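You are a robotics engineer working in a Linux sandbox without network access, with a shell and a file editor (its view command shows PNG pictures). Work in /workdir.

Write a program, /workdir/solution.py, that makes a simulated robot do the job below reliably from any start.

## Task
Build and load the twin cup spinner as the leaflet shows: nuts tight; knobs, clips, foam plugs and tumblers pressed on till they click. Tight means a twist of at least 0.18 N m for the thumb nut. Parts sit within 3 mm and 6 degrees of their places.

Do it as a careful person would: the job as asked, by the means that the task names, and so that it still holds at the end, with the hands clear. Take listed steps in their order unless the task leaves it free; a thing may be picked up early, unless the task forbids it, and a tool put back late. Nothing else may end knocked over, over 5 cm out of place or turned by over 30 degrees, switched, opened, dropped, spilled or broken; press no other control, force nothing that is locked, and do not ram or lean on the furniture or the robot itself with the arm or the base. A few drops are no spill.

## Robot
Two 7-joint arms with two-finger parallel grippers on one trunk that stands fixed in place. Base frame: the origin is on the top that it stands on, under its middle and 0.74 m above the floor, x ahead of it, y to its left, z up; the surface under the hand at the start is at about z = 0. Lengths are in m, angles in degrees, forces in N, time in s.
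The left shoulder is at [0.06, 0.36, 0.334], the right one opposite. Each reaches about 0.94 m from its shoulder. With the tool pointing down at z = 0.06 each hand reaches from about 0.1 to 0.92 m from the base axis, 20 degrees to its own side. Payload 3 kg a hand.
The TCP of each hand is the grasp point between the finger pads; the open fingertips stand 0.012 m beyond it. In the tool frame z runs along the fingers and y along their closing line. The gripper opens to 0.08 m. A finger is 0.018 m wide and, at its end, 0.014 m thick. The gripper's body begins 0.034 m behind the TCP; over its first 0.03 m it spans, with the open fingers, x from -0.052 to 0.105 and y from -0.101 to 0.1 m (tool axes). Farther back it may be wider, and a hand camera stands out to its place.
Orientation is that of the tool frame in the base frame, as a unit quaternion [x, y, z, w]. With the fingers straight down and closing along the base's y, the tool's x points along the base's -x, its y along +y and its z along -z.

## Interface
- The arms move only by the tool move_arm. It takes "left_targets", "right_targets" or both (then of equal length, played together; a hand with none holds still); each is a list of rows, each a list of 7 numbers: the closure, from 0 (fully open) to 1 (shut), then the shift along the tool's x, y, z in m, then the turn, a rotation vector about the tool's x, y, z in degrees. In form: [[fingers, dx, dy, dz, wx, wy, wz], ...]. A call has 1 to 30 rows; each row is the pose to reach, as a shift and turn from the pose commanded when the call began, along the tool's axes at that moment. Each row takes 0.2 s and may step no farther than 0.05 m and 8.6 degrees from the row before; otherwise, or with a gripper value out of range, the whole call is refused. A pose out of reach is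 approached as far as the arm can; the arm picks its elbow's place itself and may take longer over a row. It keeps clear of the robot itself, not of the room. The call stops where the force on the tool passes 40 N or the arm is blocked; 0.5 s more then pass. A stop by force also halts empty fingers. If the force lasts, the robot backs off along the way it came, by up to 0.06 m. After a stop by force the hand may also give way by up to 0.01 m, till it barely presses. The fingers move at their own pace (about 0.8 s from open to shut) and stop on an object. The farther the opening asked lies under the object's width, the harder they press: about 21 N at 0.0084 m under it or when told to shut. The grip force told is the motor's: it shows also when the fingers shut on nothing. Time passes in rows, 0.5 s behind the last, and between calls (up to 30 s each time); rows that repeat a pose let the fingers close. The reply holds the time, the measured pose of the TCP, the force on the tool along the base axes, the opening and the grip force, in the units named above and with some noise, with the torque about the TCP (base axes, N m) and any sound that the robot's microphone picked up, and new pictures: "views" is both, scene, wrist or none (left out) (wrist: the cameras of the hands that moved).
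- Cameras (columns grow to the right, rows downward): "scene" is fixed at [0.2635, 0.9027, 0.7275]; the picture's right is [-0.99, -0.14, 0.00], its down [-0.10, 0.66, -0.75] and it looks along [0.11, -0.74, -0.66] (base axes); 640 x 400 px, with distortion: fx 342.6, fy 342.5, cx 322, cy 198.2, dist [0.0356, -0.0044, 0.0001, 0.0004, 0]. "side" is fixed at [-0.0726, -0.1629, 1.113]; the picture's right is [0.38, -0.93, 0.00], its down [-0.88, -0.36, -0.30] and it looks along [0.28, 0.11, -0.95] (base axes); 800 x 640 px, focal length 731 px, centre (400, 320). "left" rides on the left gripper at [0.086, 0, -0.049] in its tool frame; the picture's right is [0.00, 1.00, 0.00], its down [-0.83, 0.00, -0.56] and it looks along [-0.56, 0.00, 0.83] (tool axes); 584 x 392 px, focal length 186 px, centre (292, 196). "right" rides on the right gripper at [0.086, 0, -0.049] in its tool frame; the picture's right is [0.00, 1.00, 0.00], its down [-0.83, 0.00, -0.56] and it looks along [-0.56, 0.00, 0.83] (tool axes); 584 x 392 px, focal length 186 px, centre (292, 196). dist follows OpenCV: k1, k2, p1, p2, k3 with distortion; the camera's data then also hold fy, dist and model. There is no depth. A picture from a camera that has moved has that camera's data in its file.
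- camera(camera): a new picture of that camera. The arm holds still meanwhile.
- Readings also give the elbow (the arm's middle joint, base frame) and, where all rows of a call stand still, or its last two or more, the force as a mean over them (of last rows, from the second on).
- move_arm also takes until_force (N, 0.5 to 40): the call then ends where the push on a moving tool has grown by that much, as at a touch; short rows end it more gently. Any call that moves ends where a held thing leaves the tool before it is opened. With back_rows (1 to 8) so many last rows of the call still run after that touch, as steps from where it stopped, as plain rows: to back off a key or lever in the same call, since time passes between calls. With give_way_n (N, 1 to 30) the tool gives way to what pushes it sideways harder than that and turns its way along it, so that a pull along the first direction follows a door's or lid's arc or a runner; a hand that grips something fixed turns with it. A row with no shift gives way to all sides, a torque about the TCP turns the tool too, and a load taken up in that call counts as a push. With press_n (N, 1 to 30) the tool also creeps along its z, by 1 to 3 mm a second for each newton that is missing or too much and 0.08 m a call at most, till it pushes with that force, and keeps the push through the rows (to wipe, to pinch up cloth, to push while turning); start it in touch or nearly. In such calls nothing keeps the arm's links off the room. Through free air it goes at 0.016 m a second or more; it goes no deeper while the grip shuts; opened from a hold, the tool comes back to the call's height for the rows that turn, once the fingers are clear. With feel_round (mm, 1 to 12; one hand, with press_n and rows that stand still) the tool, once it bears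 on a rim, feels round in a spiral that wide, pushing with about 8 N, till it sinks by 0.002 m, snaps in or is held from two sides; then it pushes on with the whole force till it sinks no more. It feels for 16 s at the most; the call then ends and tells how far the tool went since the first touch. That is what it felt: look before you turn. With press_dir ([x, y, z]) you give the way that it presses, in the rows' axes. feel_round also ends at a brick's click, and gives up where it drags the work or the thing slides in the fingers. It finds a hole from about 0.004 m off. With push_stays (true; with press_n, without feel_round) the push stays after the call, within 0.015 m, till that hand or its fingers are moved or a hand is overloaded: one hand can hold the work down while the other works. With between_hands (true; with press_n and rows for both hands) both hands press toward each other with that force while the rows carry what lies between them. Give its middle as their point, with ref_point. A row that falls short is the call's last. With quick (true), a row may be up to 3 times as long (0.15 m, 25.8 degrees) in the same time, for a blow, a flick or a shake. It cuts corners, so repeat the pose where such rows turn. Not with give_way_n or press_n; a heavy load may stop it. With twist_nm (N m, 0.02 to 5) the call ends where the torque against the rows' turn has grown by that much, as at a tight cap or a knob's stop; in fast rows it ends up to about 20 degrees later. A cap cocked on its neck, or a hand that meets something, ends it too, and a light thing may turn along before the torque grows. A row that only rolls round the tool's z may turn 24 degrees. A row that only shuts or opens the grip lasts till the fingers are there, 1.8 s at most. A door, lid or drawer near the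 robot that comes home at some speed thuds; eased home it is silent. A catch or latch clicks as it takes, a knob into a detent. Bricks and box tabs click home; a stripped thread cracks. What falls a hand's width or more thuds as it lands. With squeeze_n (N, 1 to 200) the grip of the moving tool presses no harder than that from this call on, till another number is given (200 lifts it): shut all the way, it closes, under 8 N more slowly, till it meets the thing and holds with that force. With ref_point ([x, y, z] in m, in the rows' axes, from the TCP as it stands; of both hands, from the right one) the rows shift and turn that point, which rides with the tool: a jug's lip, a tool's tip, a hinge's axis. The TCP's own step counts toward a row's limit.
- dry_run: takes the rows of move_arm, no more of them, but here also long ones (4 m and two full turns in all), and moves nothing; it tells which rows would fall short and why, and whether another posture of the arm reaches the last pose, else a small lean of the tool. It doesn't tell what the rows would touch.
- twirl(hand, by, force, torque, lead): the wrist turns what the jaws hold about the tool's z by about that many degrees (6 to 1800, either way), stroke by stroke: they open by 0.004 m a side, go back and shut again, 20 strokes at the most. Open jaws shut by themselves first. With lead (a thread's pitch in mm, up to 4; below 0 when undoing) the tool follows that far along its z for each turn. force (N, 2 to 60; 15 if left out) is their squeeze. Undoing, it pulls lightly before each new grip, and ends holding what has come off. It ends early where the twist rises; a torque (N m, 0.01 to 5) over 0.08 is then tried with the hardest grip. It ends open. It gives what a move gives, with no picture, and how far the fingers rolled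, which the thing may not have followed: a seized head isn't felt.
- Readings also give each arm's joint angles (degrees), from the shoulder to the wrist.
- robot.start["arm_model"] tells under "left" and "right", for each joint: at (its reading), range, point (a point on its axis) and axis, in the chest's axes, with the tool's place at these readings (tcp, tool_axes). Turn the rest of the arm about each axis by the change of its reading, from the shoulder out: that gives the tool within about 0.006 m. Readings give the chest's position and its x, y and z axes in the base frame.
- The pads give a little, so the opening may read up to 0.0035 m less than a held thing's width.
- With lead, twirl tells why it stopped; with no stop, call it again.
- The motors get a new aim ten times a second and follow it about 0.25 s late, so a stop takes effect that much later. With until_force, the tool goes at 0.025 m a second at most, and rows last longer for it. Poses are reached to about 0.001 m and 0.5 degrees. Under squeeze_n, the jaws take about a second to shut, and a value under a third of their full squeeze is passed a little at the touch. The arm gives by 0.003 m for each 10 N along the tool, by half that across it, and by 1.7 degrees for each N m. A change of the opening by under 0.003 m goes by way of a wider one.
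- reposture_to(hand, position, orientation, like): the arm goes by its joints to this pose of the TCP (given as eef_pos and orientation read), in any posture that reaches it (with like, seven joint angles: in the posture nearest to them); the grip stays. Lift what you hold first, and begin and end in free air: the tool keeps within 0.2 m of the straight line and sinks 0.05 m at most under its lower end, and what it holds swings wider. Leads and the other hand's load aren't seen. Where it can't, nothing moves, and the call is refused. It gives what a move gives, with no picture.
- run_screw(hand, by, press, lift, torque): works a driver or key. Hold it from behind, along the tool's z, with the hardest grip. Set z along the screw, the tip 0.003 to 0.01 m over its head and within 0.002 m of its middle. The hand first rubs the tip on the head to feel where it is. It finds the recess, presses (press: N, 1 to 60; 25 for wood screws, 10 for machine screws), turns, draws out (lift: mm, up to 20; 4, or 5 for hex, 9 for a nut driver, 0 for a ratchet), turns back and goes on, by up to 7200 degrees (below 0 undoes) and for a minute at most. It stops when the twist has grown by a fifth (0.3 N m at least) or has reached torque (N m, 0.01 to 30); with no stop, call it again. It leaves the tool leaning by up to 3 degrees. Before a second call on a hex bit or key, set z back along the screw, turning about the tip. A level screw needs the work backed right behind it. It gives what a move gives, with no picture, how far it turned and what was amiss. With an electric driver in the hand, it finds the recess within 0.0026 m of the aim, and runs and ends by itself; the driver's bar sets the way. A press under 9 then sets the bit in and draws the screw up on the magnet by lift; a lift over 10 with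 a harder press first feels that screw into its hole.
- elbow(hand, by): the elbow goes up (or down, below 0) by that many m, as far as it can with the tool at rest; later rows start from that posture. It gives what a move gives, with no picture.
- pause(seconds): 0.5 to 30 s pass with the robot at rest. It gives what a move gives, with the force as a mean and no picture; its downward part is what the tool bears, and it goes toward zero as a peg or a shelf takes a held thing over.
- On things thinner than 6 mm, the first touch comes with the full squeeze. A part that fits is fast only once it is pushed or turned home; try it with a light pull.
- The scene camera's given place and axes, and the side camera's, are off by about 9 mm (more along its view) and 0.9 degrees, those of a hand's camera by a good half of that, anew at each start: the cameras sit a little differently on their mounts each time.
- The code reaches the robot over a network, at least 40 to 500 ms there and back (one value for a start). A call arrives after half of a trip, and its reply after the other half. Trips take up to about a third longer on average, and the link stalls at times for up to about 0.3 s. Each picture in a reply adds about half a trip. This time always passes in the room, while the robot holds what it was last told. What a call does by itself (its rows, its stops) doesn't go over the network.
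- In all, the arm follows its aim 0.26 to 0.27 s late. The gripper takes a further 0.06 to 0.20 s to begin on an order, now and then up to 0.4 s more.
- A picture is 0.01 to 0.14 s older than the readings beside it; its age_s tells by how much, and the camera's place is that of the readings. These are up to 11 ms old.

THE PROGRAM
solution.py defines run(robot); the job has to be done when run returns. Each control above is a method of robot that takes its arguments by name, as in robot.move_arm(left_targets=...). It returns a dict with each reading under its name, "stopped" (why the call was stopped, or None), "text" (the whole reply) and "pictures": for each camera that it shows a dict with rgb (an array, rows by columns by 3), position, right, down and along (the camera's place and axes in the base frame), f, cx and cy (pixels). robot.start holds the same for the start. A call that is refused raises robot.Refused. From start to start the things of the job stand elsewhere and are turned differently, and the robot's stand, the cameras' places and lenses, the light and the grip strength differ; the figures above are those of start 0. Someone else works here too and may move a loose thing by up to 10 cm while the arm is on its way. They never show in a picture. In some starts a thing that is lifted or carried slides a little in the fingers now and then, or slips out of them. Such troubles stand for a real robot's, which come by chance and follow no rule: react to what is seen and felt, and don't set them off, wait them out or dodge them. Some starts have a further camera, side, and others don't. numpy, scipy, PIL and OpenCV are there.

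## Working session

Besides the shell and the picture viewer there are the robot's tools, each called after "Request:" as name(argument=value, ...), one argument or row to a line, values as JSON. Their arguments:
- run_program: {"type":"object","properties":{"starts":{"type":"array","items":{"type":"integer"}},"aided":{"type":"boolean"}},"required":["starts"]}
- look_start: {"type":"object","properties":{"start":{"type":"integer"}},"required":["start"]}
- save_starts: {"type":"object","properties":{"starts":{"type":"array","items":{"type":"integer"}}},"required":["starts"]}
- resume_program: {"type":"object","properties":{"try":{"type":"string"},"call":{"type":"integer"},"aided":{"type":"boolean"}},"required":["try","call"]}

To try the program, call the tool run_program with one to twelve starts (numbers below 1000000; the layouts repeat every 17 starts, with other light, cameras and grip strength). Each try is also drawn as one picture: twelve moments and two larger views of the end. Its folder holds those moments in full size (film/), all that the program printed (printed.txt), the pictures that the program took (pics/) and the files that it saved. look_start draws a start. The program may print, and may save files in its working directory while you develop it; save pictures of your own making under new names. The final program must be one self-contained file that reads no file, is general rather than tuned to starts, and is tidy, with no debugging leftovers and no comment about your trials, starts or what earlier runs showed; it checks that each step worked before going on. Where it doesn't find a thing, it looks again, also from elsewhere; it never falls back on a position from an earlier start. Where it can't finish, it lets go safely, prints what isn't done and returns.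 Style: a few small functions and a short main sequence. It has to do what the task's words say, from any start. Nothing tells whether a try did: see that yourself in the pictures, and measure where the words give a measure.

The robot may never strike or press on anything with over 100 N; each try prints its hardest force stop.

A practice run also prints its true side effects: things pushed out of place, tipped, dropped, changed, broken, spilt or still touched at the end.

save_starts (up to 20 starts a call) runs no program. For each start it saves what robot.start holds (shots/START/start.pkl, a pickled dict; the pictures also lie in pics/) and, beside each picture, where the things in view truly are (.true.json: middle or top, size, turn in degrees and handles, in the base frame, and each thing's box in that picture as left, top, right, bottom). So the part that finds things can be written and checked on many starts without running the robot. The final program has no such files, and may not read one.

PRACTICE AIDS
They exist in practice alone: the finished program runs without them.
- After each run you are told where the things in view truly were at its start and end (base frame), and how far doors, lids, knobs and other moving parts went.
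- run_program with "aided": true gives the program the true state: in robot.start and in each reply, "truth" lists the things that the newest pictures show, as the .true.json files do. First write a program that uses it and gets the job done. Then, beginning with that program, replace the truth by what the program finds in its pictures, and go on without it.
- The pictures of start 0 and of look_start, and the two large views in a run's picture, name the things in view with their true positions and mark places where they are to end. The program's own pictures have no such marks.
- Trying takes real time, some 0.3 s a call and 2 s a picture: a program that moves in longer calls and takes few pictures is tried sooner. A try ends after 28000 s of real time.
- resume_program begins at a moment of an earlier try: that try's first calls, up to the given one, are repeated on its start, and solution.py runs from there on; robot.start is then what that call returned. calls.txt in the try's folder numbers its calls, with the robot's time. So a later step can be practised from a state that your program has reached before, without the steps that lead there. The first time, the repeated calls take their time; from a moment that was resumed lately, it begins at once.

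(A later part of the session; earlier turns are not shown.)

Request:
resume_program(
  try="040_start74",
  call=63,
  aided=true,
)

```text
start 74: the program ran to its end; ended at 176 s after 28 calls; force stops 0; side effects: twin base is still touched; picture: runs/047_start74/film.png
truly, at the start (base frame, m): spinner base plate middle [0.25, -0.381, 0.01], turned -98.0 degrees; support bridge middle [0.251, 0.046, 0.021], turned -100.0 degrees; spinner motor middle [0.121, -0.064, 0.048], turned -106.0 degrees; bearing saddle middle [0.41, 0.017, 0.015], turned -99.0 degrees; drip tray middle [0.209, -0.674, 0.008], turned -90.0 degrees; pink collar arm middle [0.359, -0.699, 0.027], turned -176.0 degrees; spinner motor middle [0.277, -0.059, 0.048], turned -93.0 degrees; bearing saddle middle [0.395, 0.08, 0.015], turned -95.0 degrees; drip tray middle [0.29, -0.67, 0.008], turned -90.0 degrees; green collar arm middle [0.417, -0.695, 0.027], turned 4.0 degrees; speed knob middle [0.423, -0.113, 0.009], turned -99.0 degrees; keeper clip middle [0.422, -0.169, 0.027], turned -89.0 degrees; pink foam plug middle [0.087, -0.695, 0.064], turned -88.0 degrees; black skinny tumbler middle [0.368, -0.918, 0.065], turned -93.0 degrees; speed knob middle [0.405, -0.026, 0.009], turned -79.0 degrees; keeper clip middle [0.481, -0.098, 0.027], turned -88.0 degrees
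truly, at the end (base frame, m): spinner base plate middle [0.249, -0.379, 0.01], turned -101.0 degrees; support bridge middle [0.251, 0.046, 0.021], turned -100.0 degrees; spinner motor middle [0.121, -0.064, 0.048], turned -106.0 degrees; bearing saddle middle [0.41, 0.017, 0.015], turned -99.0 degrees; drip tray middle [0.209, -0.674, 0.008], turned -90.0 degrees; pink collar arm middle [0.359, -0.699, 0.027], turned -176.0 degrees; spinner motor middle [0.277, -0.059, 0.048], turned -93.0 degrees; drip tray middle [0.29, -0.67, 0.008], turned -90.0 degrees; green collar arm middle [0.417, -0.695, 0.027], turned 4.0 degrees; speed knob middle [0.423, -0.113, 0.009], turned -99.0 degrees; keeper clip middle [0.422, -0.169, 0.027], turned -89.0 degrees; pink foam plug middle [0.087, -0.695, 0.064], turned -88.0 degrees; black skinny tumbler middle [0.368, -0.918, 0.065], turned -93.0 degrees; speed knob middle [0.405, -0.026, 0.009], turned -79.0 degrees; keeper clip middle [0.481, -0.098, 0.027], turned -88.0 degrees; green foam plug middle [0.256, -0.795, 0.064], turned -95.0 degrees
--- lift 10 step 8 goal [ 42.5 -14.9   0. ]
dragged 141.9 [ 35.5 -13.5   0.3] F [ -9.7   3.7 -12.9] gap 5.3 
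dragged 143.6 [ 42.3 -15.6   0.1] F [ -7.6  -0.2 -14.6] gap 5.3 
plate [0.291, -0.396, 0.01] -102.0
--- lift 10 step 8 goal [ 0.5 -0.4 -0.4]
dragged 151.2 [ 6.  -0.3  0.2] F [  6.2  -4.2 -12.6] gap 5.5 
dragged 152.9 [0.5 0.7 0.2] F [ 8.4  5.1 -7.4] gap 5.5 
plate [0.25, -0.381, 0.01] -99.0
--- lift 13 step 8 goal [ 43.2 -14.3  -0.4]
dragged 160.4 [ 37.5 -12.8   0.1] F [ -5.5  -0.8 -16.3] gap 5.4 
dragged 162.0 [ 43.  -14.4   0.2] F [ -5.4   0.5 -14. ] gap 5.3 
plate [0.291, -0.395, 0.01] -104.0
--- lift 13 step 5 goal [ 0.4  0.6 -0.9]
dragged 170.1 [ 3.3  2.7 -0.3] F [  7.7  -1.6 -12.8] gap 5.4 
dragged 171.8 [-0.4  2.  -0.2] F [  5.9   2.1 -11.7] gap 5.5 
plate [0.249, -0.379, 0.01] -101.0
```

```bash
cd /workdir && wc -l src/*.py && cat src/00* src/10_geom.py src/20_parts.py
```

```text
   251 src/10_geom.py
    52 src/20_parts.py
   118 src/25_kinds.py
   137 src/30_kin.py
   235 src/40_arm.py
   255 src/50_vision.py
   235 src/60_plan.py
   215 src/70_survey.py
   425 src/80_skills.py
   145 src/90_main.py
  2068 total
"""Builds and loads the twin cup spinner. Lengths are in mm, angles in degrees, poses are 4 x 4 matrices."""
import itertools
import re
from functools import cached_property

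import cv2
import numpy as np
from numpy.linalg import inv, norm
from scipy.spatial.distance import cdist
from scipy.spatial.transform import Rotation

cv2.setNumThreads(1)
X, Y, Z = np.eye(3)
FAR = 40.0  # clearances beyond this don't matter
TRIES = 12
RANDOM = np.random.default_rng(0)


class Trouble(Exception):
    """A step did not work out."""


class Touch(Trouble):
    """The hand or its load met something on the way down."""


# ---------------------------------------------------------------- geometry

def pose(shift=(0, 0, 0), turn=(0, 0, 0)):
    """The pose with this shift and rotation vector."""
    result = np.eye(4)
    result[:3, :3], result[:3, 3] = cv2.Rodrigues(np.radians(turn, dtype=float))[0], shift
    return result


def axes_pose(origin, x, z):
    return np.vstack([np.column_stack([x, np.cross(z, x), z, origin]), [0, 0, 0, 1]])


def turn_about(point, turn):
    return pose(point, turn) @ pose(-np.asarray(point, float))


def raised(frames, heights):
    frames = np.array(frames)
    frames[..., 2, 3] += heights
    return frames


def turn_of(frame):
    return np.degrees(Rotation.from_matrix(frame[..., :3, :3]).as_rotvec())


def apply(frame, points):
    """Points carried by a pose, or by each of several."""
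    return points @ np.swapaxes(frame[..., :3, :3], -1, -2) + frame[..., None, :3, 3]


def unit(vector):
    return vector / np.maximum(norm(vector, axis=-1, keepdims=True), 1e-9)


def blend(first, last, share):
    return pose(share * (last - first)[:3, 3]) @ first @ pose(turn=share * turn_of(inv(first) @ last))


def between(first, last, step, turn_step):
    """Evenly spaced poses that lead from first to last."""
    count = int(max(norm((last - first)[:3, 3]) / step, norm(turn_of(inv(first) @ last)) / turn_step)) + 1
    return [blend(first, last, k / count) for k in range(1, count + 1)]


class Solid:
    """A box whose edges along one axis may be rounded; fully rounded, it is a cylinder."""

    def __init__(self, x, y, z, radius=0.0, axis=2, colour=None):
        low, high = np.array([span if np.ndim(span) else (-span, span) for span in (x, y, z)], float).T
        self.centre, self.half, self.radius, self.colour = (low + high) / 2, (high - low) / 2, radius, colour
        self.order = [(axis + 1) % 3, (axis + 2) % 3, axis]
        self.u, self.v, self.w = np.eye(3)[self.order]
        self.length = self.half[axis]
        self.core = (self.half - radius) * (self.u + self.v)

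    def distance(self, points):
        u, v, w = (abs(points[..., k] - self.centre[k]) - self.half[k] for k in self.order)
        u, v = u + self.radius, v + self.radius
        side = np.hypot(np.maximum(u, 0), np.maximum(v, 0)) + np.minimum(np.maximum(u, v), 0) - self.radius
        return np.hypot(np.maximum(side, 0), np.maximum(w, 0)) + np.minimum(np.maximum(side, w), 0)

    def outward(self, angles):
        """Side normals at these angles (radians) and the outline's points that belong to them."""
        normals = np.outer(np.cos(angles), self.u) + np.outer(np.sin(angles), self.v)
        return normals, self.centre + np.sign(normals) * self.core + self.radius * normals

    def outline(self, step):
        """Points and tangents round the middle cross-section."""
        corners = self.outward((np.arange(64) + 0.5) * np.pi / 32)[1]
        sides = np.roll(corners, -1, 0) - corners
        ends = np.cumsum(norm(sides, axis=1))
        count = max(int(ends[-1] / step), 8)
        along = (np.arange(count) + 0.5) * ends[-1] / count
        k = np.searchsorted(ends, along)
        return corners[k] + sides[k] - unit(sides[k]) * (ends[k] - along)[:, None], unit(sides[k])

    def skin(self, step):
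        """Points all over the surface."""
        loop = np.vstack([self.outline(step)[0], self.outward(np.pi / 4 * np.arange(1, 8, 2))[1]])
        heights = np.linspace(-self.length, self.length, int(2 * self.length / step) + 2)
        spans = [np.linspace(-h, h, int(2 * h / step) + 2)[1:-1] for h in self.half[self.order[:2]]]
        cap = self.centre + np.reshape([a * self.u + b * self.v for a, b in itertools.product(*spans)], (-1, 3))
        cap = cap[self.distance(cap) < 0]
        return np.vstack([loop + h * self.w for h in heights] + [cap + h * self.w for h in heights[[0, -1]]])

    def creases(self, step):
        """Points and tangents along the sharp edges."""
        loop, tangents = self.outline(step)
        lines = [(loop + h * self.w, tangents) for h in (-self.length, self.length)]
        return lines + (self.uprights(np.pi / 4 * np.arange(1, 8, 2), step) if not self.radius else [])

    def limbs(self, eye, step):
        """Points and tangents along the two lines where the rounded side turns away from the eye."""
        angles = (np.arange(180) + 0.5) * np.pi / 90
        normals, points = self.outward(angles)
        facing = ((eye - points) * normals).sum(1) > 0
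        return self.uprights(angles[facing != np.roll(facing, 1)], step) if self.radius else []

    def uprights(self, angles, step):
        heights = np.linspace(-self.length, self.length, int(2 * self.length / step) + 2)[1:-1, None]
        return [(foot + heights * self.w, np.tile(self.w, (len(heights), 1))) for foot in self.outward(angles)[1]]

    @cached_property
    def faces(self):
        normals, points = self.outward(np.linspace(0, 2 * np.pi, 24 if self.radius else 4, endpoint=False))
        offsets = np.r_[(normals * points).sum(1), self.length + np.array([1, -1]) * (self.centre @ self.w)]
        return np.vstack([normals, self.w, -self.w]), offsets - 0.1 - 0.009 * self.radius

    def hides(self, points, eye):
        normals, offsets = self.faces
        slope = normals @ (eye - points).T + 1e-9
        crossing = (offsets[:, None] - normals @ points.T) / slope
        return np.where(slope < 0, crossing, 0).max(0) < np.where(slope > 0, crossing, 1).min(0)


def cylinder(radius, span, axis=2, at=(0, 0), colour=None):
    spans = [(c - radius, c + radius) for c in at]
    spans.insert(axis, span)
    return Solid(*spans, radius, axis, colour)


class Shape:
    """A union of solids."""

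    def __init__(self, *solids, step=10.0):
        self.solids, self.step = solids, step
        low = np.min([s.centre - s.half for s in solids], 0)
        high = np.max([s.centre + s.half for s in solids], 0)
        self.centre, self.size = (low + high) / 2, high - low
        self.corners = np.array(list(itertools.product(*zip(low, high))))

    def distance(self, points):
        return np.min([s.distance(points) for s in self.solids], 0)

    def hides(self, points, eye):
        return np.any([s.hides(points, eye) for s in self.solids], 0)

    @cached_property
    def skin(self):
        points = np.vstack([s.skin(self.step) for s in self.solids])
        return points[self.distance(points) > -0.2]

    @cached_property
    def patches(self):
        """For each colour, points on the surface, away from the edges."""
        found = {}
        for solid in self.solids:
            if solid.colour not in (None, 'steel') and np.sort(solid.half)[1] > 3:
                points = solid.skin(self.step / 2)
                inner = (abs(points - solid.centre) < solid.half - 1.5).sum(1) >= 2 - bool(solid.radius)
                found.setdefault(solid.colour, []).append(points[inner & (self.distance(points) > -0.2)])
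        return [(colour, RANDOM.permutation(np.vstack(points))[:150]) for colour, points in found.items()]

    @cached_property
    def creases(self):
        """For each solid, its sharp edges without the seams where it runs flush into a like one."""
        found = []
        for solid in self.solids:
            points, tangents = map(np.vstack, zip(*solid.creases(self.step / 3)))
            across = unit(np.cross(tangents, (0.3, 0.5, 0.8)))
            ring = [points + 0.3 * (np.cos(a) * across + np.sin(a) * np.cross(tangents, across))
                    for a in np.arange(12) * np.pi / 6]
            alike = Shape(*(s for s in self.solids if s.colour == solid.colour))
            sharp = ~np.isin((alike.distance(np.array(ring)) < 0).sum(0), (5, 6, 7, 12))
            found.append((points[sharp], tangents[sharp]))
        return found

    def edges(self, eye):
        """Points and tangents of the edges that a camera at this point can tell apart.

        Black shows only its outline, a thin blue wall only its lit rim, any other thin solid only its outline."""
        lines = [(*line, np.full(len(line[0]), k)) for k, solid in enumerate(self.solids)
                 for line in [self.creases[k]] + solid.limbs(eye, self.step / 3)]
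        points, tangents, owner = map(np.concatenate, zip(*lines))
        seen = ~self.hides(points, eye)
        points, tangents, owner = points[seen], tangents[seen], owner[seen]
        beyond, plain = points + 200 * unit(points - eye), np.ones(len(points), bool)
        black = np.array([solid.colour == 'black' for solid in self.solids])[owner]
        for k, solid in enumerate(self.solids):
            which = black if solid.colour == 'black' else owner == k
            if solid.colour == 'black' or norm(eye - solid.centre) > 70 * solid.half.min():
                plain[which] &= solid.hides(points[which], beyond[which]) == (solid.colour == 'blue')
        return points[plain], tangents[plain]


class Thing:
    """A shape that stands somewhere in the room. Its riders keep their places on it when it moves."""

    def __init__(self, name, shape, place=None):
        self.name, self.shape, self.riders, self.pose = name, shape, [], place

    @property
    def pose(self):
        return self._pose

    @pose.setter
    def pose(self, place):
        self._pose = place
        for rider in self.riders:
            rider.pose = place @ rider.place

    @property
    def centre(self):
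        return apply(self.pose, self.shape.centre)[0]


def clearance(points, things, radii=0.0):
    """For each row of points, how far the balls round them stay from the things."""
    flat = points.reshape(-1, 3)
    columns, radii = flat.T.copy(), np.broadcast_to(radii, points.shape[:-1]).ravel()
    best, reach = np.full(len(flat), FAR), FAR + radii.max()
    low, high = columns.min(1), columns.max(1)
    for thing in things:
        corners = apply(thing.pose, thing.shape.corners)
        first, last = corners.min(0) - reach, corners.max(0) + reach
        if (first < high).all() and (last > low).all():
            near = np.flatnonzero(columns[2] < last[2])
            for k in (0, 1):
                near = near[abs(2 * columns[k, near] - first[k] - last[k]) < last[k] - first[k]]
            if len(near):
                distance = thing.shape.distance(apply(inv(thing.pose), flat[near])) - radii[near]
                best[near] = np.minimum(best[near], distance)
    return best.reshape(points.shape[:-1]).min(-1)

# ---------------------------------------------------------------- the kit

def mirrored(*spans):
    """A span and its mirror image."""
    return [(low, high) for a, b in spans for low, high in ((a, b), (-b, -a))]


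STUDS = np.array([(-170, -60, 0), (-170, 60, 0), (-15, 0, 0)], float)


def plate_shape():
    solids = [Solid(190, 100, (0, 7), colour='gold')]
    solids += [cylinder(3, (7, 20), at=stud[:2], colour='steel') for stud in STUDS]
    for lane, side in itertools.product((-60, 60), (-1, 1)):
        for x, y, length, width in ((-115, 26.5 * side, 25, 2), (-15 + 14.5 * side, 0, 2, 16),
                                    (100 + 73 * side, 0, 2, 12), (100, 30 * side, 50, 2)):
            solids.append(Solid((x - length, x + length), (lane + y - width, lane + y + width), (7, 10), colour='black'))
    return Shape(*solids, step=18.0)


def arm_shape(colour):
    return Shape(Solid((-85, -63), 6, 6, colour='steel'), cylinder(11, (-63, 85), 0, colour='white'),
                 cylinder(15, (10.5, 18.5), 0, colour=colour))


PLATE = plate_shape()
RIM, RIM_TANGENTS = PLATE.solids[0].outline(20)
MOTOR = Shape(Solid((-62, 32), 24, (0, 4), colour='gold'), Solid((-6.5, 36), 23, (4, 85), 2, colour='gold'),
              cylinder(3, (85, 96), at=(14, 0), colour='steel'), cylinder(13, (36, 62), 0, (0, 62), 'steel'))
BRIDGE = Shape(Solid(12, 83, (0, 4), colour='gold'),
               *(Solid(12, y, (4, 28), colour='gold') for y in mirrored((37.5, 83))),
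               *(Solid(12, y, (28, 34), colour='gold') for y in mirrored((42.5, 78))),
               *(Solid(4, y, (34, 42), colour='steel') for y in mirrored((52, 68))))
NUT = Shape(cylinder(8.3, (0, 8)), cylinder(12.8, (8, 20.3), colour='red'), step=7.0)
KNOB = Shape(cylinder(10.6, (0, 18), colour='black'), step=7.0)
SADDLE = Shape(Solid(12, 18, (0, 14.5), colour='white'),
               *(Solid(12, y, (14.5, 30), colour='white') for y in mirrored((11.5, 18))), step=8.0)
CLIP = Shape(Solid(12, 23, (46, 53), colour='black'),
             *(Solid(12, y, (0, 46), colour='black') for y in mirrored((19, 23))), step=8.0)
TRAY = Shape(Solid(69, 26, (0, 2), colour='blue'),
             *(Solid(66, y, (0, 16), colour='blue') for y in mirrored((24.5, 27))),
             *(Solid(x, 23, (0, 16), colour='blue') for x in mirrored((67.5, 70))))
ARMS = {colour: arm_shape(colour) for colour in ('green', 'pink')}
PLUGS = {colour: Shape(cylinder(23, (0, 126), colour=colour), step=12.0) for colour in ('green', 'pink')}
TUMBLERS = {colour: Shape(cylinder(26.5, (0, 130), colour=colour), step=12.0) for colour in ('white', 'black')}

WALL = Shape(Solid((8, 2000), 2000, (0, 2000)))
RACK = Shape(Solid(58, 50, (0, 8)), *(Solid(x, 50, (0, 24)) for x in mirrored((38, 52))))
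LEAFLET = Shape(Solid((0, 4), 211, (7, 103)), Solid((-0.5, 0), (-185, -54), (19, 87), colour='gold'), step=24.0)
LEAFLET_STAND = Shape(Solid((0, 12), 212, (0, 308)), Solid((0, 130), 170, (0, 308)))
LEAN = pose(turn=31 * Y)cat: 'src/00*': No such file or directory
```

```bash
cd /workdir && cat src/25_kinds.py src/30_kin.py
```

```text
class Grasp:
    """The tool's pose in a part's frame, the part's width there, and a cost for being less than ideal."""

    def __init__(self, tool, width, cost):
        self.tool, self.width, self.cost = tool, width, cost


def grasps(points, width, closing=Y, pitches=range(-45, 46, 15), ideal=0, cost=0):
    """Grasps at some points, the best first, pitched about the closing line, with the camera on either side."""
    return [Grasp(pose(point, pitch * closing) @ axes_pose(np.zeros(3), side * np.cross(Z, closing), -Z), width,
                  cost + 6 * k + 0.3 * abs(pitch - ideal))
            for k, point in enumerate(points) for pitch in pitches for side in (1, -1)]


def lying(shape, turn):
    """The pose in which a shape, turned so, touches the bench."""
    return pose(-apply(pose(turn=turn), shape.skin)[:, 2].min() * Z, turn)


class Kind:
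    """A kind of part: how it looks, how it is held and how it goes on; how it may lie after a fall and be held then."""

    def __init__(self, shape, likeness, folds, holds, entry, force, clicks=False, falls=(), spots=()):
        self.shape, self.likeness, self.folds = shape, likeness, folds
        self.entry, self.force, self.clicks = np.array(entry, float), force, clicks
        self.turns = np.array([pose(turn=360 * k / folds * Z) for k in range(folds)])
        self.rests = [lying(shape, turn) for turn in (0 * Z, *falls)]
        self.ends_alike = len(shape.solids) == 1
        self.grasps = holds[::1 + (folds == ROUND)]
        self.spares = [Grasp(grasp.tool @ pose(-back * Z), width, 30 + 2 * back) for point, width, closing in spots
                       for grasp in grasps([point], width, closing, np.arange(-180, 180, 7.5))[::1 + (folds == ROUND)]
                       for back in (0, 5, 9.5)]


class ArmKind(Kind):
    """A collar arm. It comes on a rack; on the bench it lies on its collar and rolls."""

    def __init__(self, shape):
        holds = grasps([(14.5, 0, 0), (14.5, 0, 4)], 30, ideal=15) + grasps([(72, 0, 2)], 22, Y, (0, 15, 30, 40, 47, 54), cost=60)
        super().__init__(shape, 0.52, 1, holds, (26, 0, 0), 10)
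        self.rests = [pose(RACK_HEIGHT * Z), lying(shape, -3 * Y)]


def sleeve_kind(shape, likeness, entry):
    """A plug or a tumbler: it comes standing and goes on lying."""
    (width, _, top), tilts = shape.size, (-90, -75, -60, -45, -30, 30, 45, 60, 75, 90)
    holds = [Grasp(grasp.tool, width, 0.2 * (45 - depth)) for depth in (45, 28, 14)
             for grasp in grasps([(0, 0, top - depth)], width, pitches=tilts)]
    return Kind(shape, likeness, ROUND, holds, (entry, 0, 0), 12, True, (90 * Y, 180 * Y),
                [((0, 0, z), width, Y) for z in (30, top - 30)])


ROUND = 24
RACK_HEIGHT = 27
AXIS_HEIGHT = 69  # of the motors' sockets
NUT_TRAVEL = 6.7  # how far a nut runs down its stud
TIGHT = 0.23  # N m
RUB = 200  # how far from its middle the plate rubs on the bench
KINDS = {
    'motor': Kind(
        MOTOR, 0.67, 1, grasps([(14, 0, 70), (14, 0, 76)], 48)
        + grasps([(14, y, z) for y, z in ((16, 33), (-16, 33), (22, 82), (-22, 82), (0, 88.5))], 44, X,
                 range(-75, 76, 15), cost=80), (0, 0, 17), 8, falls=(90 * X, -90 * X, 64 * Y, -124 * Y),
        spots=[((14, y, z), 44, X) for y in (-14, 14) for z in (33, 78)] + [((10, 0, 60), 48, Y)]),
    'bridge': Kind(
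        BRIDGE, 0.6, 2, grasps([(0, 60, 22)], 46) + grasps([(0, 60, 22), (0, 74, 24)], 24, X, cost=60), (0, 0, 17), 8,
        falls=(90 * Y, 180 * Y), spots=[((x, 60, 19), 46, Y) for x in (-4, 4)] + [((0, 60, 8), 24, X)]),
    'nut': Kind(
        NUT, 0.85, ROUND, grasps([(0, 0, 18), (0, 0, 21.5)], 25.5, pitches=range(-63, 64, 9)), (0, 0, 7.5), 4,
        falls=(90 * Y, 61 * Y, 180 * Y), spots=[((0, 0, z), 25.5, Y) for z in (9, 14)]),
    'knob': Kind(
        KNOB, 0.9, ROUND, grasps([(0, 0, 16), (0, 0, 19), (0, 0, 22)], 21), (0, 0, 13), 12, True,
        falls=(90 * Y, 180 * Y), spots=[((0, 0, z), 21, Y) for z in (7, 11)]),
    'saddle': Kind(
        SADDLE, 0.45, 2, grasps([(0, 0, 21), (0, 0, 26)], 36)[::2]
        + grasps([(0, 0, 17), (0, 14, 24), (0, -14, 24)], 24, X, cost=50)[::2], (0, 0, 11), 8,
        falls=(90 * Y, 90 * X, 180 * X), spots=[((0, 0, 15), 36, Y), ((0, 0, 11), 24, X)]),
    'tray': Kind(
        TRAY, 0.8, 2, grasps([(0, 0, 17.5), (0, 0, 20.5), (25, 0, 20.5), (-25, 0, 20.5)], 54)[::2], (0, 0, 7), 6,
        falls=(90 * Y, 180 * Y), spots=[((x, 0, z), 54, Y) for x in (-50, 50) for z in (5, 11)]),
    'clip': Kind(
        CLIP, 0.76, 2, grasps([(0, 0, 44)], 46)[::2]
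        + grasps([(0, 0, 59.5), (0, 19, 55), (0, -19, 55)], 24, X, cost=80)[::2], (0, 0, 48), 12, True,
        falls=(90 * Y, 90 * X, 180 * X), spots=[((0, 0, z), 46, Y) for z in (12, 42)] + [((0, 20, 48), 24, X)]),
    **{f'{colour} arm': ArmKind(shape) for colour, shape in ARMS.items()},
    **{f'{colour} plug': sleeve_kind(shape, 0.84, 71) for colour, shape in PLUGS.items()},
    'white tumbler': sleeve_kind(TUMBLERS['white'], 0.58, 122),
    'black tumbler': sleeve_kind(TUMBLERS['black'], 0.9, 122),
}
SEARCH_ORDER = ('motor', 'bridge', 'nut', 'clip', 'knob', 'saddle', 'green plug', 'pink plug', 'black tumbler', 'tray',
                'green arm', 'pink arm', 'white tumbler')


def leaflet_steps():
    """The kinds of the parts and their places on the plate, in the leaflet's order."""
    def pair(kinds, x, z, turn=0 * Y):
        return [(kind, pose((x, lane, z), turn)) for kind, lane in zip(kinds, (60, -60))]

    return (pair(['motor'] * 2, -124, 7) + [('bridge', pose((-15, 0, 7)))]
            + pair(['nut'] * 2, -170, 10 + NUT_TRAVEL) + [('nut', pose((-15, 0, 10 + NUT_TRAVEL)))]
            + pair(['knob'] * 2, -110, 93) + pair(['saddle'] * 2, -15, 41) + pair(['tray'] * 2, 100, 7)
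            + pair(['green arm', 'pink arm'], 1, AXIS_HEIGHT) + pair(['clip'] * 2, -15, 35)
            + pair(['green plug', 'pink plug'], 20, 68, 90 * Y)
            + pair(['white tumbler', 'black tumbler'], 31, 68, 90 * Y))


class Part(Thing):
    """A part of the kit. Once fitted, it has a place on the plate; while astray, it is not where its pose says."""

    def __init__(self, name):
        super().__init__(name, KINDS[name].shape)
        self.kind, self.place, self.astray = KINDS[name], None, True
        self.maybe_reversed = False  # once it has been lost, a plain cylinder's open end may be either

    @property
    def toppled(self):
        return bool(self.pose[2, 2] < 0.85)

# ---------------------------------------------------------------- the arms' geometry

CAMERA = pose((86, 0, -49), (-26.76, -26.76, 87.09))  # a hand camera's nominal mount
PALM = Shape(Solid(23, 102, (-62, -34), 8), Solid(32, 104, (-132, -62), 20),
             Solid((76, 106), 16, (-72, -34)), Solid((25, 85), 10, (-100, -60)),
             Solid((-53, -25), 15, (-95, -46)), step=14.0)
FINGER = np.array([(x, y, z) for z, half, thick in ((12, 9, 14), (4, 9, 14), (-4, 9, 14), (-10, 9.5, 18), (-16, 10, 22),
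                                                    (-22, 10.5, 26.5), (-30, 10.5, 26.5))
                   for x in (-half, 0, half) for y in (0, thick / 2, thick)])
HAND_BALLS = np.array([(0, -70, -80), (0, 0, -80), (0, 70, -80), (70, 0, -65), (0, 0, -20)], float)
HAND = -len(HAND_BALLS)  # where they begin among an arm's balls


def hand_points(gap):
    finger = FINGER + gap / 2 * Y
    return np.vstack([PALM.skin, finger, finger * (1, -1, 1)])


def spin(axis, angles):
    """Rotation matrices about one axis."""
    cross, angles = np.cross(np.eye(3), axis), np.radians(angles)[..., None, None]
    return np.eye(3) + np.sin(angles) * cross + (1 - np.cos(angles)) * (cross @ cross)


def rotate(matrices, vectors):
    return (matrices @ vectors[..., None])[..., 0]


def angle_about(axis, first, second):
    along = (first @ axis) * (second @ axis)
    return np.degrees(np.arctan2(np.cross(first, second) @ axis, (first * second).sum(-1) - along))


def two_turns(outer, inner, first, second, sign):
    """The angles about two square axes that carry one vector to another; NaN where there are none."""
    a, b = second @ outer, first @ inner
    with np.errstate(invalid='ignore'):
        c = sign * np.sqrt((first * first).sum(-1) - a * a - b * b)
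    middle = a[..., None] * outer + b[..., None] * inner + c[..., None] * np.cross(outer, inner)
    return angle_about(outer, middle, second), angle_about(inner, first, middle)


class Linkage:
    """The kinematics of one arm."""

    def __init__(self, start, name):
        model = start['arm_model'][name]
        chest = axes_pose(1000 * np.array(start['chest position']), *np.array(start['chest axes'])[[0, 2]])
        self.zero, (self.low, self.high) = np.array(model['at']), np.array(model['range']).T
        self.points = apply(chest, 1000 * np.array(model['point']))
        self.axes = unit(np.array(model['axis']) @ chest[:3, :3].T)
        self.tool = chest @ axes_pose(1000 * np.array(model['tcp']), *np.array(model['tool_axes'])[[0, 2]])

    def forward(self, postures):
        """The tool's poses and the joints' points and axes."""
        frames, step = np.tile(np.eye(4), (2, len(postures), 1, 1))
        points, axes = np.zeros((2, len(postures), 7, 3))
        for j, (point, axis) in enumerate(zip(self.points, self.axes)):
            points[:, j], axes[:, j] = apply(frames, point[None])[:, 0], frames[:, :3, :3] @ axis
            step[:, :3, :3] = spin(axis, postures[:, j] - self.zero[j])
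            step[:, :3, 3] = point - step[:, :3, :3] @ point
            frames = frames @ step
        return frames @ self.tool, points, axes

    def balls(self, postures):
        """The centres and radii of balls that cover the arm from the shoulder to the fingers."""
        tools, points, axes = self.forward(postures)
        shoulder, upper, elbow, wrist = (points[:, j] for j in (1, 2, 3, 5))
        forearm = axes[:, 4] * ((elbow - wrist) * axes[:, 4]).sum(1, keepdims=True)
        balls = [(shoulder + side * 65 * axes[:, 1], 66) for side in (-1, 1)]
        balls += [(shoulder + t * (upper - shoulder), 65) for t in (0.3, 0.55, 0.8)]
        balls += [(wrist + t * forearm, 62) for t in (0.85, 0.65)]
        for side in (-1, 1):
            balls += [(elbow + side * 58 * axes[:, 3], 62), (wrist + side * 55 * axes[:, 5], 62)]
            balls += [(wrist + t * forearm + side * 60 * axes[:, 5], 48) for t in (0.45, 0.22)]
        balls += [(tools[:, :3, 3] - back * tools[:, :3, 2], 52) for back in (245, 200, 155)]
        balls += [(centres, 42) for centres in apply(tools, HAND_BALLS).swapaxes(0, 1)]
        return np.stack([b[0] for b in balls], 1), np.array([b[1] for b in balls], float)

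    def slack(self, postures):
        return np.minimum(postures - self.low, self.high - postures).min(-1)

    def postures(self, tools, step=12.0):
        """Postures that reach these poses, on every branch and for many angles of the last joint, and whose they are."""
        a, (shoulder, elbow, wrist, last) = self.axes, self.points[[1, 3, 5, 6]]
        which, q7, side = (v.ravel() for v in np.meshgrid(
            np.arange(len(tools)), np.arange(self.low[6] + 5, self.high[6], step) - self.zero[6], (-1, 1)))
        motion, undo = (np.asarray(tools) @ inv(self.tool))[which], spin(a[6], -q7)
        turned = motion[:, :3, :3] @ undo
        back = shoulder - motion[:, :3, 3] - rotate(motion[:, :3, :3], last + undo @ (wrist - last))
        lower, upper = wrist - elbow, shoulder - elbow
        with np.errstate(invalid='ignore'):
            bend = np.degrees(np.arccos((lower @ lower + upper @ upper - (back * back).sum(1))
                                        / (2 * norm(lower) * norm(upper))))
        now = angle_about(a[3], upper, lower)
        q4 = np.sign(now) * bend - now
        q5, q6 = two_turns(a[4], a[5], rotate(turned.swapaxes(1, 2), back), spin(a[3], -q4) @ upper - lower, side)
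        rest, found = turned @ (spin(a[3], q4) @ spin(a[4], q5) @ spin(a[5], q6)).swapaxes(1, 2), []
        for flip in (-1, 1):
            q1, q2 = two_turns(a[0], a[1], np.tile(a[2], (len(q7), 1)), rest @ a[2], flip)
            q3 = angle_about(a[2], a[1], rotate((spin(a[0], q1) @ spin(a[1], q2)).swapaxes(1, 2), rest @ a[1]))
            found.append((np.column_stack([q1, q2, q3, q4, q5, q6, q7]) + self.zero - self.low) % 360 + self.low)
        found = np.vstack(found)
        within = self.slack(found) > 4
        return found[within], np.tile(which, 2)[within]

    def jacobians(self, postures):
        """The tool's poses, and how it shifts and turns with each joint; a degree counts as 5 mm."""
        tools, points, axes = self.forward(postures)
        return tools, np.dstack([np.cross(axes, tools[:, None, :3, 3] - points) * np.pi / 180, 5 * axes])

    def agility(self, postures):
        """How readily the tool moves in its worst direction: zero in a singular posture, about two in a good one."""
        return np.linalg.svd(self.jacobians(postures)[1], compute_uv=False)[:, -1]

    def track(self, postures, paths):
        """How each posture changes, by the least joint motion, along its path of tool poses; NaN where it can't."""
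        trail = [postures]
        for tools in np.swapaxes(paths, 0, 1):
            for _ in range(3):
                now, jacobian = self.jacobians(postures)
                error = np.c_[(tools - now)[:, :3, 3], 5 * turn_of(tools[:, :3, :3] @ now[:, :3, :3].swapaxes(1, 2))]
                weights = np.linalg.solve(jacobian.swapaxes(1, 2) @ jacobian + 0.02 * np.eye(6), error[..., None])
                postures = postures + np.clip(jacobian @ weights, -25, 25)[..., 0]
            trail.append(np.where(norm(error, axis=1, keepdims=True) < 3, postures, np.nan))
        return np.stack(trail, 1)

    def strain(self, postures):
        """A cost for cramped, stretched or twisted postures."""
        elbow = np.interp(postures[..., 3], (0, 55, 152, 172), (80, 0, 0, 70))
        return 0.35 * np.maximum(19 - self.slack(postures), 0) ** 2 + elbow + abs(postures) @ (0.05, 0, 0.15, 0, 0.15, 0, 0)


def distance_in_joints(first, second):
    return 0.2 * abs(first - second).max(-1) + 0.05 * abs(first - second).sum(-1)
```

```bash
cd /workdir && cat src/40_arm.py
```

```text
# ---------------------------------------------------------------- moving the arms

OPEN = 80.0
BASE = Shape(Solid((-150, 76), 92, (0, 25), 70), Solid((-130, 70), 70, (0, 140), 68), cylinder(60, (0, 334)))
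MARGIN = 30  # that the robot keeps from itself
KEEP_OFF = Shape(Solid((-180, 106), 122, (0, 55), 100), Solid((-160, 100), 100, (0, 165), 98), cylinder(90, (0, 334)))
MAST = Shape(cylinder(24, (0, 830)), Solid((-40, 120), 70, (740, 950)))
MAST_FOOT = Shape(Solid((-95, 85), 34, (60, 105), 10), cylinder(50, (0, 60), at=(10, 0)))


class Cell:
    """The robot, its last readings and all that is known to stand round it."""

    def __init__(self, robot):
        self.robot, self.reading = robot, robot.start
        self.arms = [Arm(self, name) for name in ('left', 'right')]
        self.fixtures = [Thing('bench', Shape(Solid(3000, 3000, (-500, 0))), pose()),
                         Thing('mast', MAST, pose((10, 0, 90), -13 * Y)), Thing('mast', MAST_FOOT, pose())]
        self.fixtures += [Thing(name, shape, pose(arm.points[1] * (1, 1, 0)))
                          for arm in self.arms for name, shape in (('base', BASE), ('keep off', KEEP_OFF))]
        self.room, self.parts, self.plate = {}, [], Thing('plate', PLATE)
        self.plate.kind, self.plate.astray = Kind(PLATE, 0.65, 1, [], 0 * Z, 0), False

    def obstacles(self, *but):
        held = [arm.load for arm in self.arms] + [part for part in self.parts if part.astray]
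        return [thing for thing in (*self.fixtures, *self.room.values(), self.plate, *self.parts)
                if thing.pose is not None and thing not in but and thing not in held]

    def standing(self, *but):
        """The obstacles that stand on the bench and are as large as their shapes."""
        return [thing for thing in self.obstacles(*but) if thing.name not in ('bench', 'wall', 'unseen', 'keep off')]

    def choose_homes(self):
        """Picks for each arm a high posture to wait in, turned outward as far as the walls allow."""
        homes = np.array([(-turn, -25, 0, 115, 0, 85, 0) for turn in (75, 50, 25, 0)], float)
        for arm in self.arms:
            arm.home = homes[np.argmax(np.r_[arm.body_room(homes[:-1]) > 30, True])]

    def call(self, control, **arguments):
        try:
            self.reading = getattr(self.robot, control)(**arguments)
        except self.robot.Refused as refusal:
            raise Trouble(f'{control} was refused: {refusal}') from None
        return self.reading


class Arm(Linkage):
    def __init__(self, cell, name):
        super().__init__(cell.reading, name)
        self.cell, self.name, self.mount, self.closure = cell, name, CAMERA, 0.0
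        self.load, self.hold, self.held_gap = None, None, 0  # what the hand holds, its pose in the tool frame, its width
        self.imprint, self.misses = None, 0  # how the load looked at first; how often it has missed its place
        self.home, self.trail = None, []  # the posture to wait in; the poses that lead back to free air
        self.attempts, self.failures = [], []  # the tool's poses in the present piece of work, and where work failed

    def read(self, key):
        return np.array(self.cell.reading[f'{self.name}_{key}'])

    @property
    def other(self):
        return next(arm for arm in self.cell.arms if arm is not self)

    @property
    def posture(self):
        return self.read('joint angles')

    @property
    def gap(self):
        return 1000 * self.read('finger_gap')

    @property
    def pose(self):
        return pose(1000 * self.read('eef_pos'), Rotation.from_quat(self.read('orientation')).as_rotvec(degrees=True))

    def body_room(self, postures, other=None):
        """How far the arm, its hand aside, stays from the room and from the other arm in the given posture."""
        balls, radii = self.balls(postures)
        rooms = [clearance(balls[:, 4:HAND], self.cell.obstacles(), radii[4:HAND])]
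        for near, far, margin in ((slice(2), slice(8, HAND), MARGIN - 4), (slice(7), slice(HAND, None), 0)):
            apart = norm(balls[:, far, None] - balls[:, None, near], axis=-1) - radii[far, None] - radii[near]
            rooms.append(apart.min((1, 2)) - margin)
        if other is not None:
            apart = (cdist(balls.reshape(-1, 3), self.other.balls(other[None])[0][0]) - radii).min(1)
            rooms.append((apart.reshape(len(balls), -1) - radii).min(1) - MARGIN)
        return np.min(rooms, 0)

    def room(self, postures, other=None):
        """How far the arm, its hand and its load stay from everything else."""
        points = hand_points(self.gap)[::3]
        if self.load:
            points = np.vstack([points, apply(self.hold, self.load.shape.skin[::2])])
        hand = clearance(apply(self.forward(postures)[0], points), self.cell.obstacles())
        return np.minimum(hand, self.body_room(postures, self.other.posture if other is None else other))

    def route(self, goal, margin=22.0):
        """Postures that lead clear of everything from the present one to the goal."""
        ends = np.array([self.posture, goal])
        slack = np.minimum(self.room(ends) - 2, margin)

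        def free(first, last):
            steps = np.linspace(first, last, int(abs(last - first).max() / 2.5) + 3)
            needed = np.min(slack + 0.6 * abs(steps[:, None] - ends).max(-1), 1).clip(max=margin)
            return all((self.room(steps[k::n]) >= needed[k::n]).all() for k, n in ((2, 6), (0, 1)))

        if free(*ends):
            return [goal]
        trees = [[[end]] for end in ends]
        for spread in (10, 25, 45, 70):
            shares = RANDOM.uniform(0, 1, (150, 1))
            vias = ends[0] + shares * (goal - ends[0]) + RANDOM.normal(0, spread, (150, 7))
            vias = vias.clip(self.low + 12, self.high - 12)
            vias = vias[self.room(vias) > margin + 5]
            for via in vias[np.argsort(norm(vias[:, None] - ends, axis=-1).sum(1))][:20]:
                nearest = [sorted(tree, key=lambda way: len(way) * 60 + norm(way[-1] - via))[:2] for tree in trees]
                ways = [next((way + [via] for way in near if free(way[-1], via)), None) for near in nearest]
                if all(ways):
                    return ways[0][1:] + ways[1][-2::-1]
                for tree, way in zip(trees, ways):
                    tree += [way] if way else []
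        raise Trouble(f'no free way for the {self.name} arm')

    def travel(self, goal, tool=None):
        """Goes by the joints to a posture, ending exactly on the tool's pose if one is given."""
        stops, last = [], self.posture
        for via in self.route(goal):
            stops, last = stops + self.legs(last, via), via
        for stop in stops:
            self.swing(stop, tool if stop is stops[-1] else None)
            if abs(self.posture - stop).max() > 25:
                raise Trouble(f'the {self.name} arm took another posture')

    def swing(self, goal, tool=None):
        """One leg by the joints; the stretches where that is refused, as near the other arm, go by rows."""
        vias = np.linspace(self.posture, goal, int(abs(goal - self.posture).max() / 15) + 2)[1:]
        stops = list(zip(vias, self.forward(vias)[0]))
        stops[-1] = stops[-1] if tool is None else (goal, tool)
        while stops:
            reached = next((k for k in reversed(range(len(stops))) if self.reposture(*stops[k])), None)
            if reached is None:
                self.slide(stops[0][1], 15)
            del stops[:(reached or 0) + 1]

    def reposture(self, posture, tool):
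        try:
            reply = self.cell.call('reposture_to', hand=self.name, position=(tool[:3, 3] / 1000).tolist(),
                                   orientation=Rotation.from_matrix(tool[:3, :3]).as_quat().tolist(), like=posture.tolist())
        except Trouble:
            return None
        return self.checked(reply)

    def legs(self, first, last):
        """Splits a move by the joints until the tool keeps near a straight line in each leg."""
        path = self.forward(np.linspace(first, last, 7))[0][:, :3, 3]
        bulge, sag = norm(path - np.linspace(*path[[0, -1]], 7), axis=1).max(), path[[0, -1], 2].min() - path[:, 2].min()
        if bulge < 120 and sag < 25 and abs(last - first).max() < 130:
            return [last]
        return self.legs(first, (first + last) / 2) + self.legs((first + last) / 2, last)

    def checked(self, reply):
        """Passes a reply on unless the call was stopped; word that a load has left counts only while one is held."""
        if reply['stopped'] and (self.load or 'left the tool' not in reply['stopped']):
            raise Trouble(f"the {self.name} arm stopped: {reply['stopped']}")
        return reply

    def play(self, tools, closures=None, start=None, **options):
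        """Runs the tool through poses in one call; start is the commanded pose, if that isn't the measured one."""
        steps = inv(self.pose if start is None else start) @ np.array(tools)
        closures = closures or [self.closure] * len(tools)
        rows, self.closure = np.c_[closures, steps[:, :3, 3] / 1000, turn_of(steps)], closures[-1]
        return self.cell.call('move_arm', **{f'{self.name}_targets': rows.tolist()}, **options)

    def slide(self, tool, step=25.0, **options):
        """Moves the tool along a straight line; tells whether it got there without a touch."""
        for _ in range(3):
            reply = self.play(between(self.pose, tool, step, 7.0)[:28], **options)
            if 'as was asked' in (reply['stopped'] or ''):
                return False
            self.checked(reply)
            if norm((tool - self.pose)[:3, 3]) < 3.5 and norm(turn_of(inv(self.pose) @ tool)) < 2.5:
                return True
        raise Trouble(f'the {self.name} arm fell short')

    def still(self, rows=1, **options):
        """Rows without any shift, for the fingers or for pressing."""
        targets = [[self.closure] + [0.0] * 6] * rows
        return self.cell.call('move_arm', **{f'{self.name}_targets': targets}, **options)

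    def jaws(self, gap, **options):
        self.closure = float(np.clip(1 - gap / OPEN, 0, 1))
        return self.still(**options)

    def best_posture(self, tools, margin=25.0):
        """Of all ways to reach one of these poses, the roomy one that is nearest: its cost, the posture, the pose."""
        postures, which = self.postures(tools)
        cost = self.strain(postures) + distance_in_joints(postures, self.posture)
        order = np.argsort(cost)[:300]
        for chunk in np.array_split(order, len(order) // 30 + 1) if len(order) else ():
            for k in chunk[self.room(postures[chunk], self.other.home) > margin]:
                return cost[k], postures[k], tools[which[k]]
        return np.inf, None, None

    def ways(self, paths, costs, groups):
        """The best ways to run through paths of tool poses: their costs, first postures and paths' numbers."""
        postures, which = self.postures(paths[:, 0])
        rank = costs[which] + self.strain(postures)
        for key, most in ((which, 6), (groups[which], 40)):
            rank[rank_within(key, rank) >= most] = np.inf
        best = np.argsort(rank)[:min(np.isfinite(rank).sum(), 500)]
        trails, which = self.track(postures[best], paths[which[best], 1:]), which[best]
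        good = self.slack(trails).min(1) > 3
        if not good.any():
            return [], [], which[good]
        trails, which = trails[good], which[good]
        room = self.body_room(trails[:, 1::2].reshape(-1, 7), self.other.home).reshape(len(which), -1).min(1)
        cost = costs[which] + self.strain(trails).max(1) + 2 * np.maximum(25 - room, 0)
        cost += 0.2 * abs(np.diff(trails, axis=1)).max((1, 2))
        cost += 70 * np.maximum(1.3 - self.agility(trails[:, 3:].reshape(-1, 7)).reshape(len(which), -1).min(1), 0)
        return cost[room > 4], trails[room > 4, 0], which[room > 4]

    def go(self, posture, tool):
        self.other.park()
        self.travel(posture, tool)

    def park(self):
        if abs(self.posture - self.home).max() > 12:
            self.travel(self.home)


def rank_within(groups, costs):
    """For each entry, how many of its group cost less."""
    order, ranks = np.lexsort((costs, groups)), np.zeros(len(costs), int)
    ranks[order] = np.arange(len(costs)) - np.searchsorted(groups[order], groups[order])
    return ranks
```

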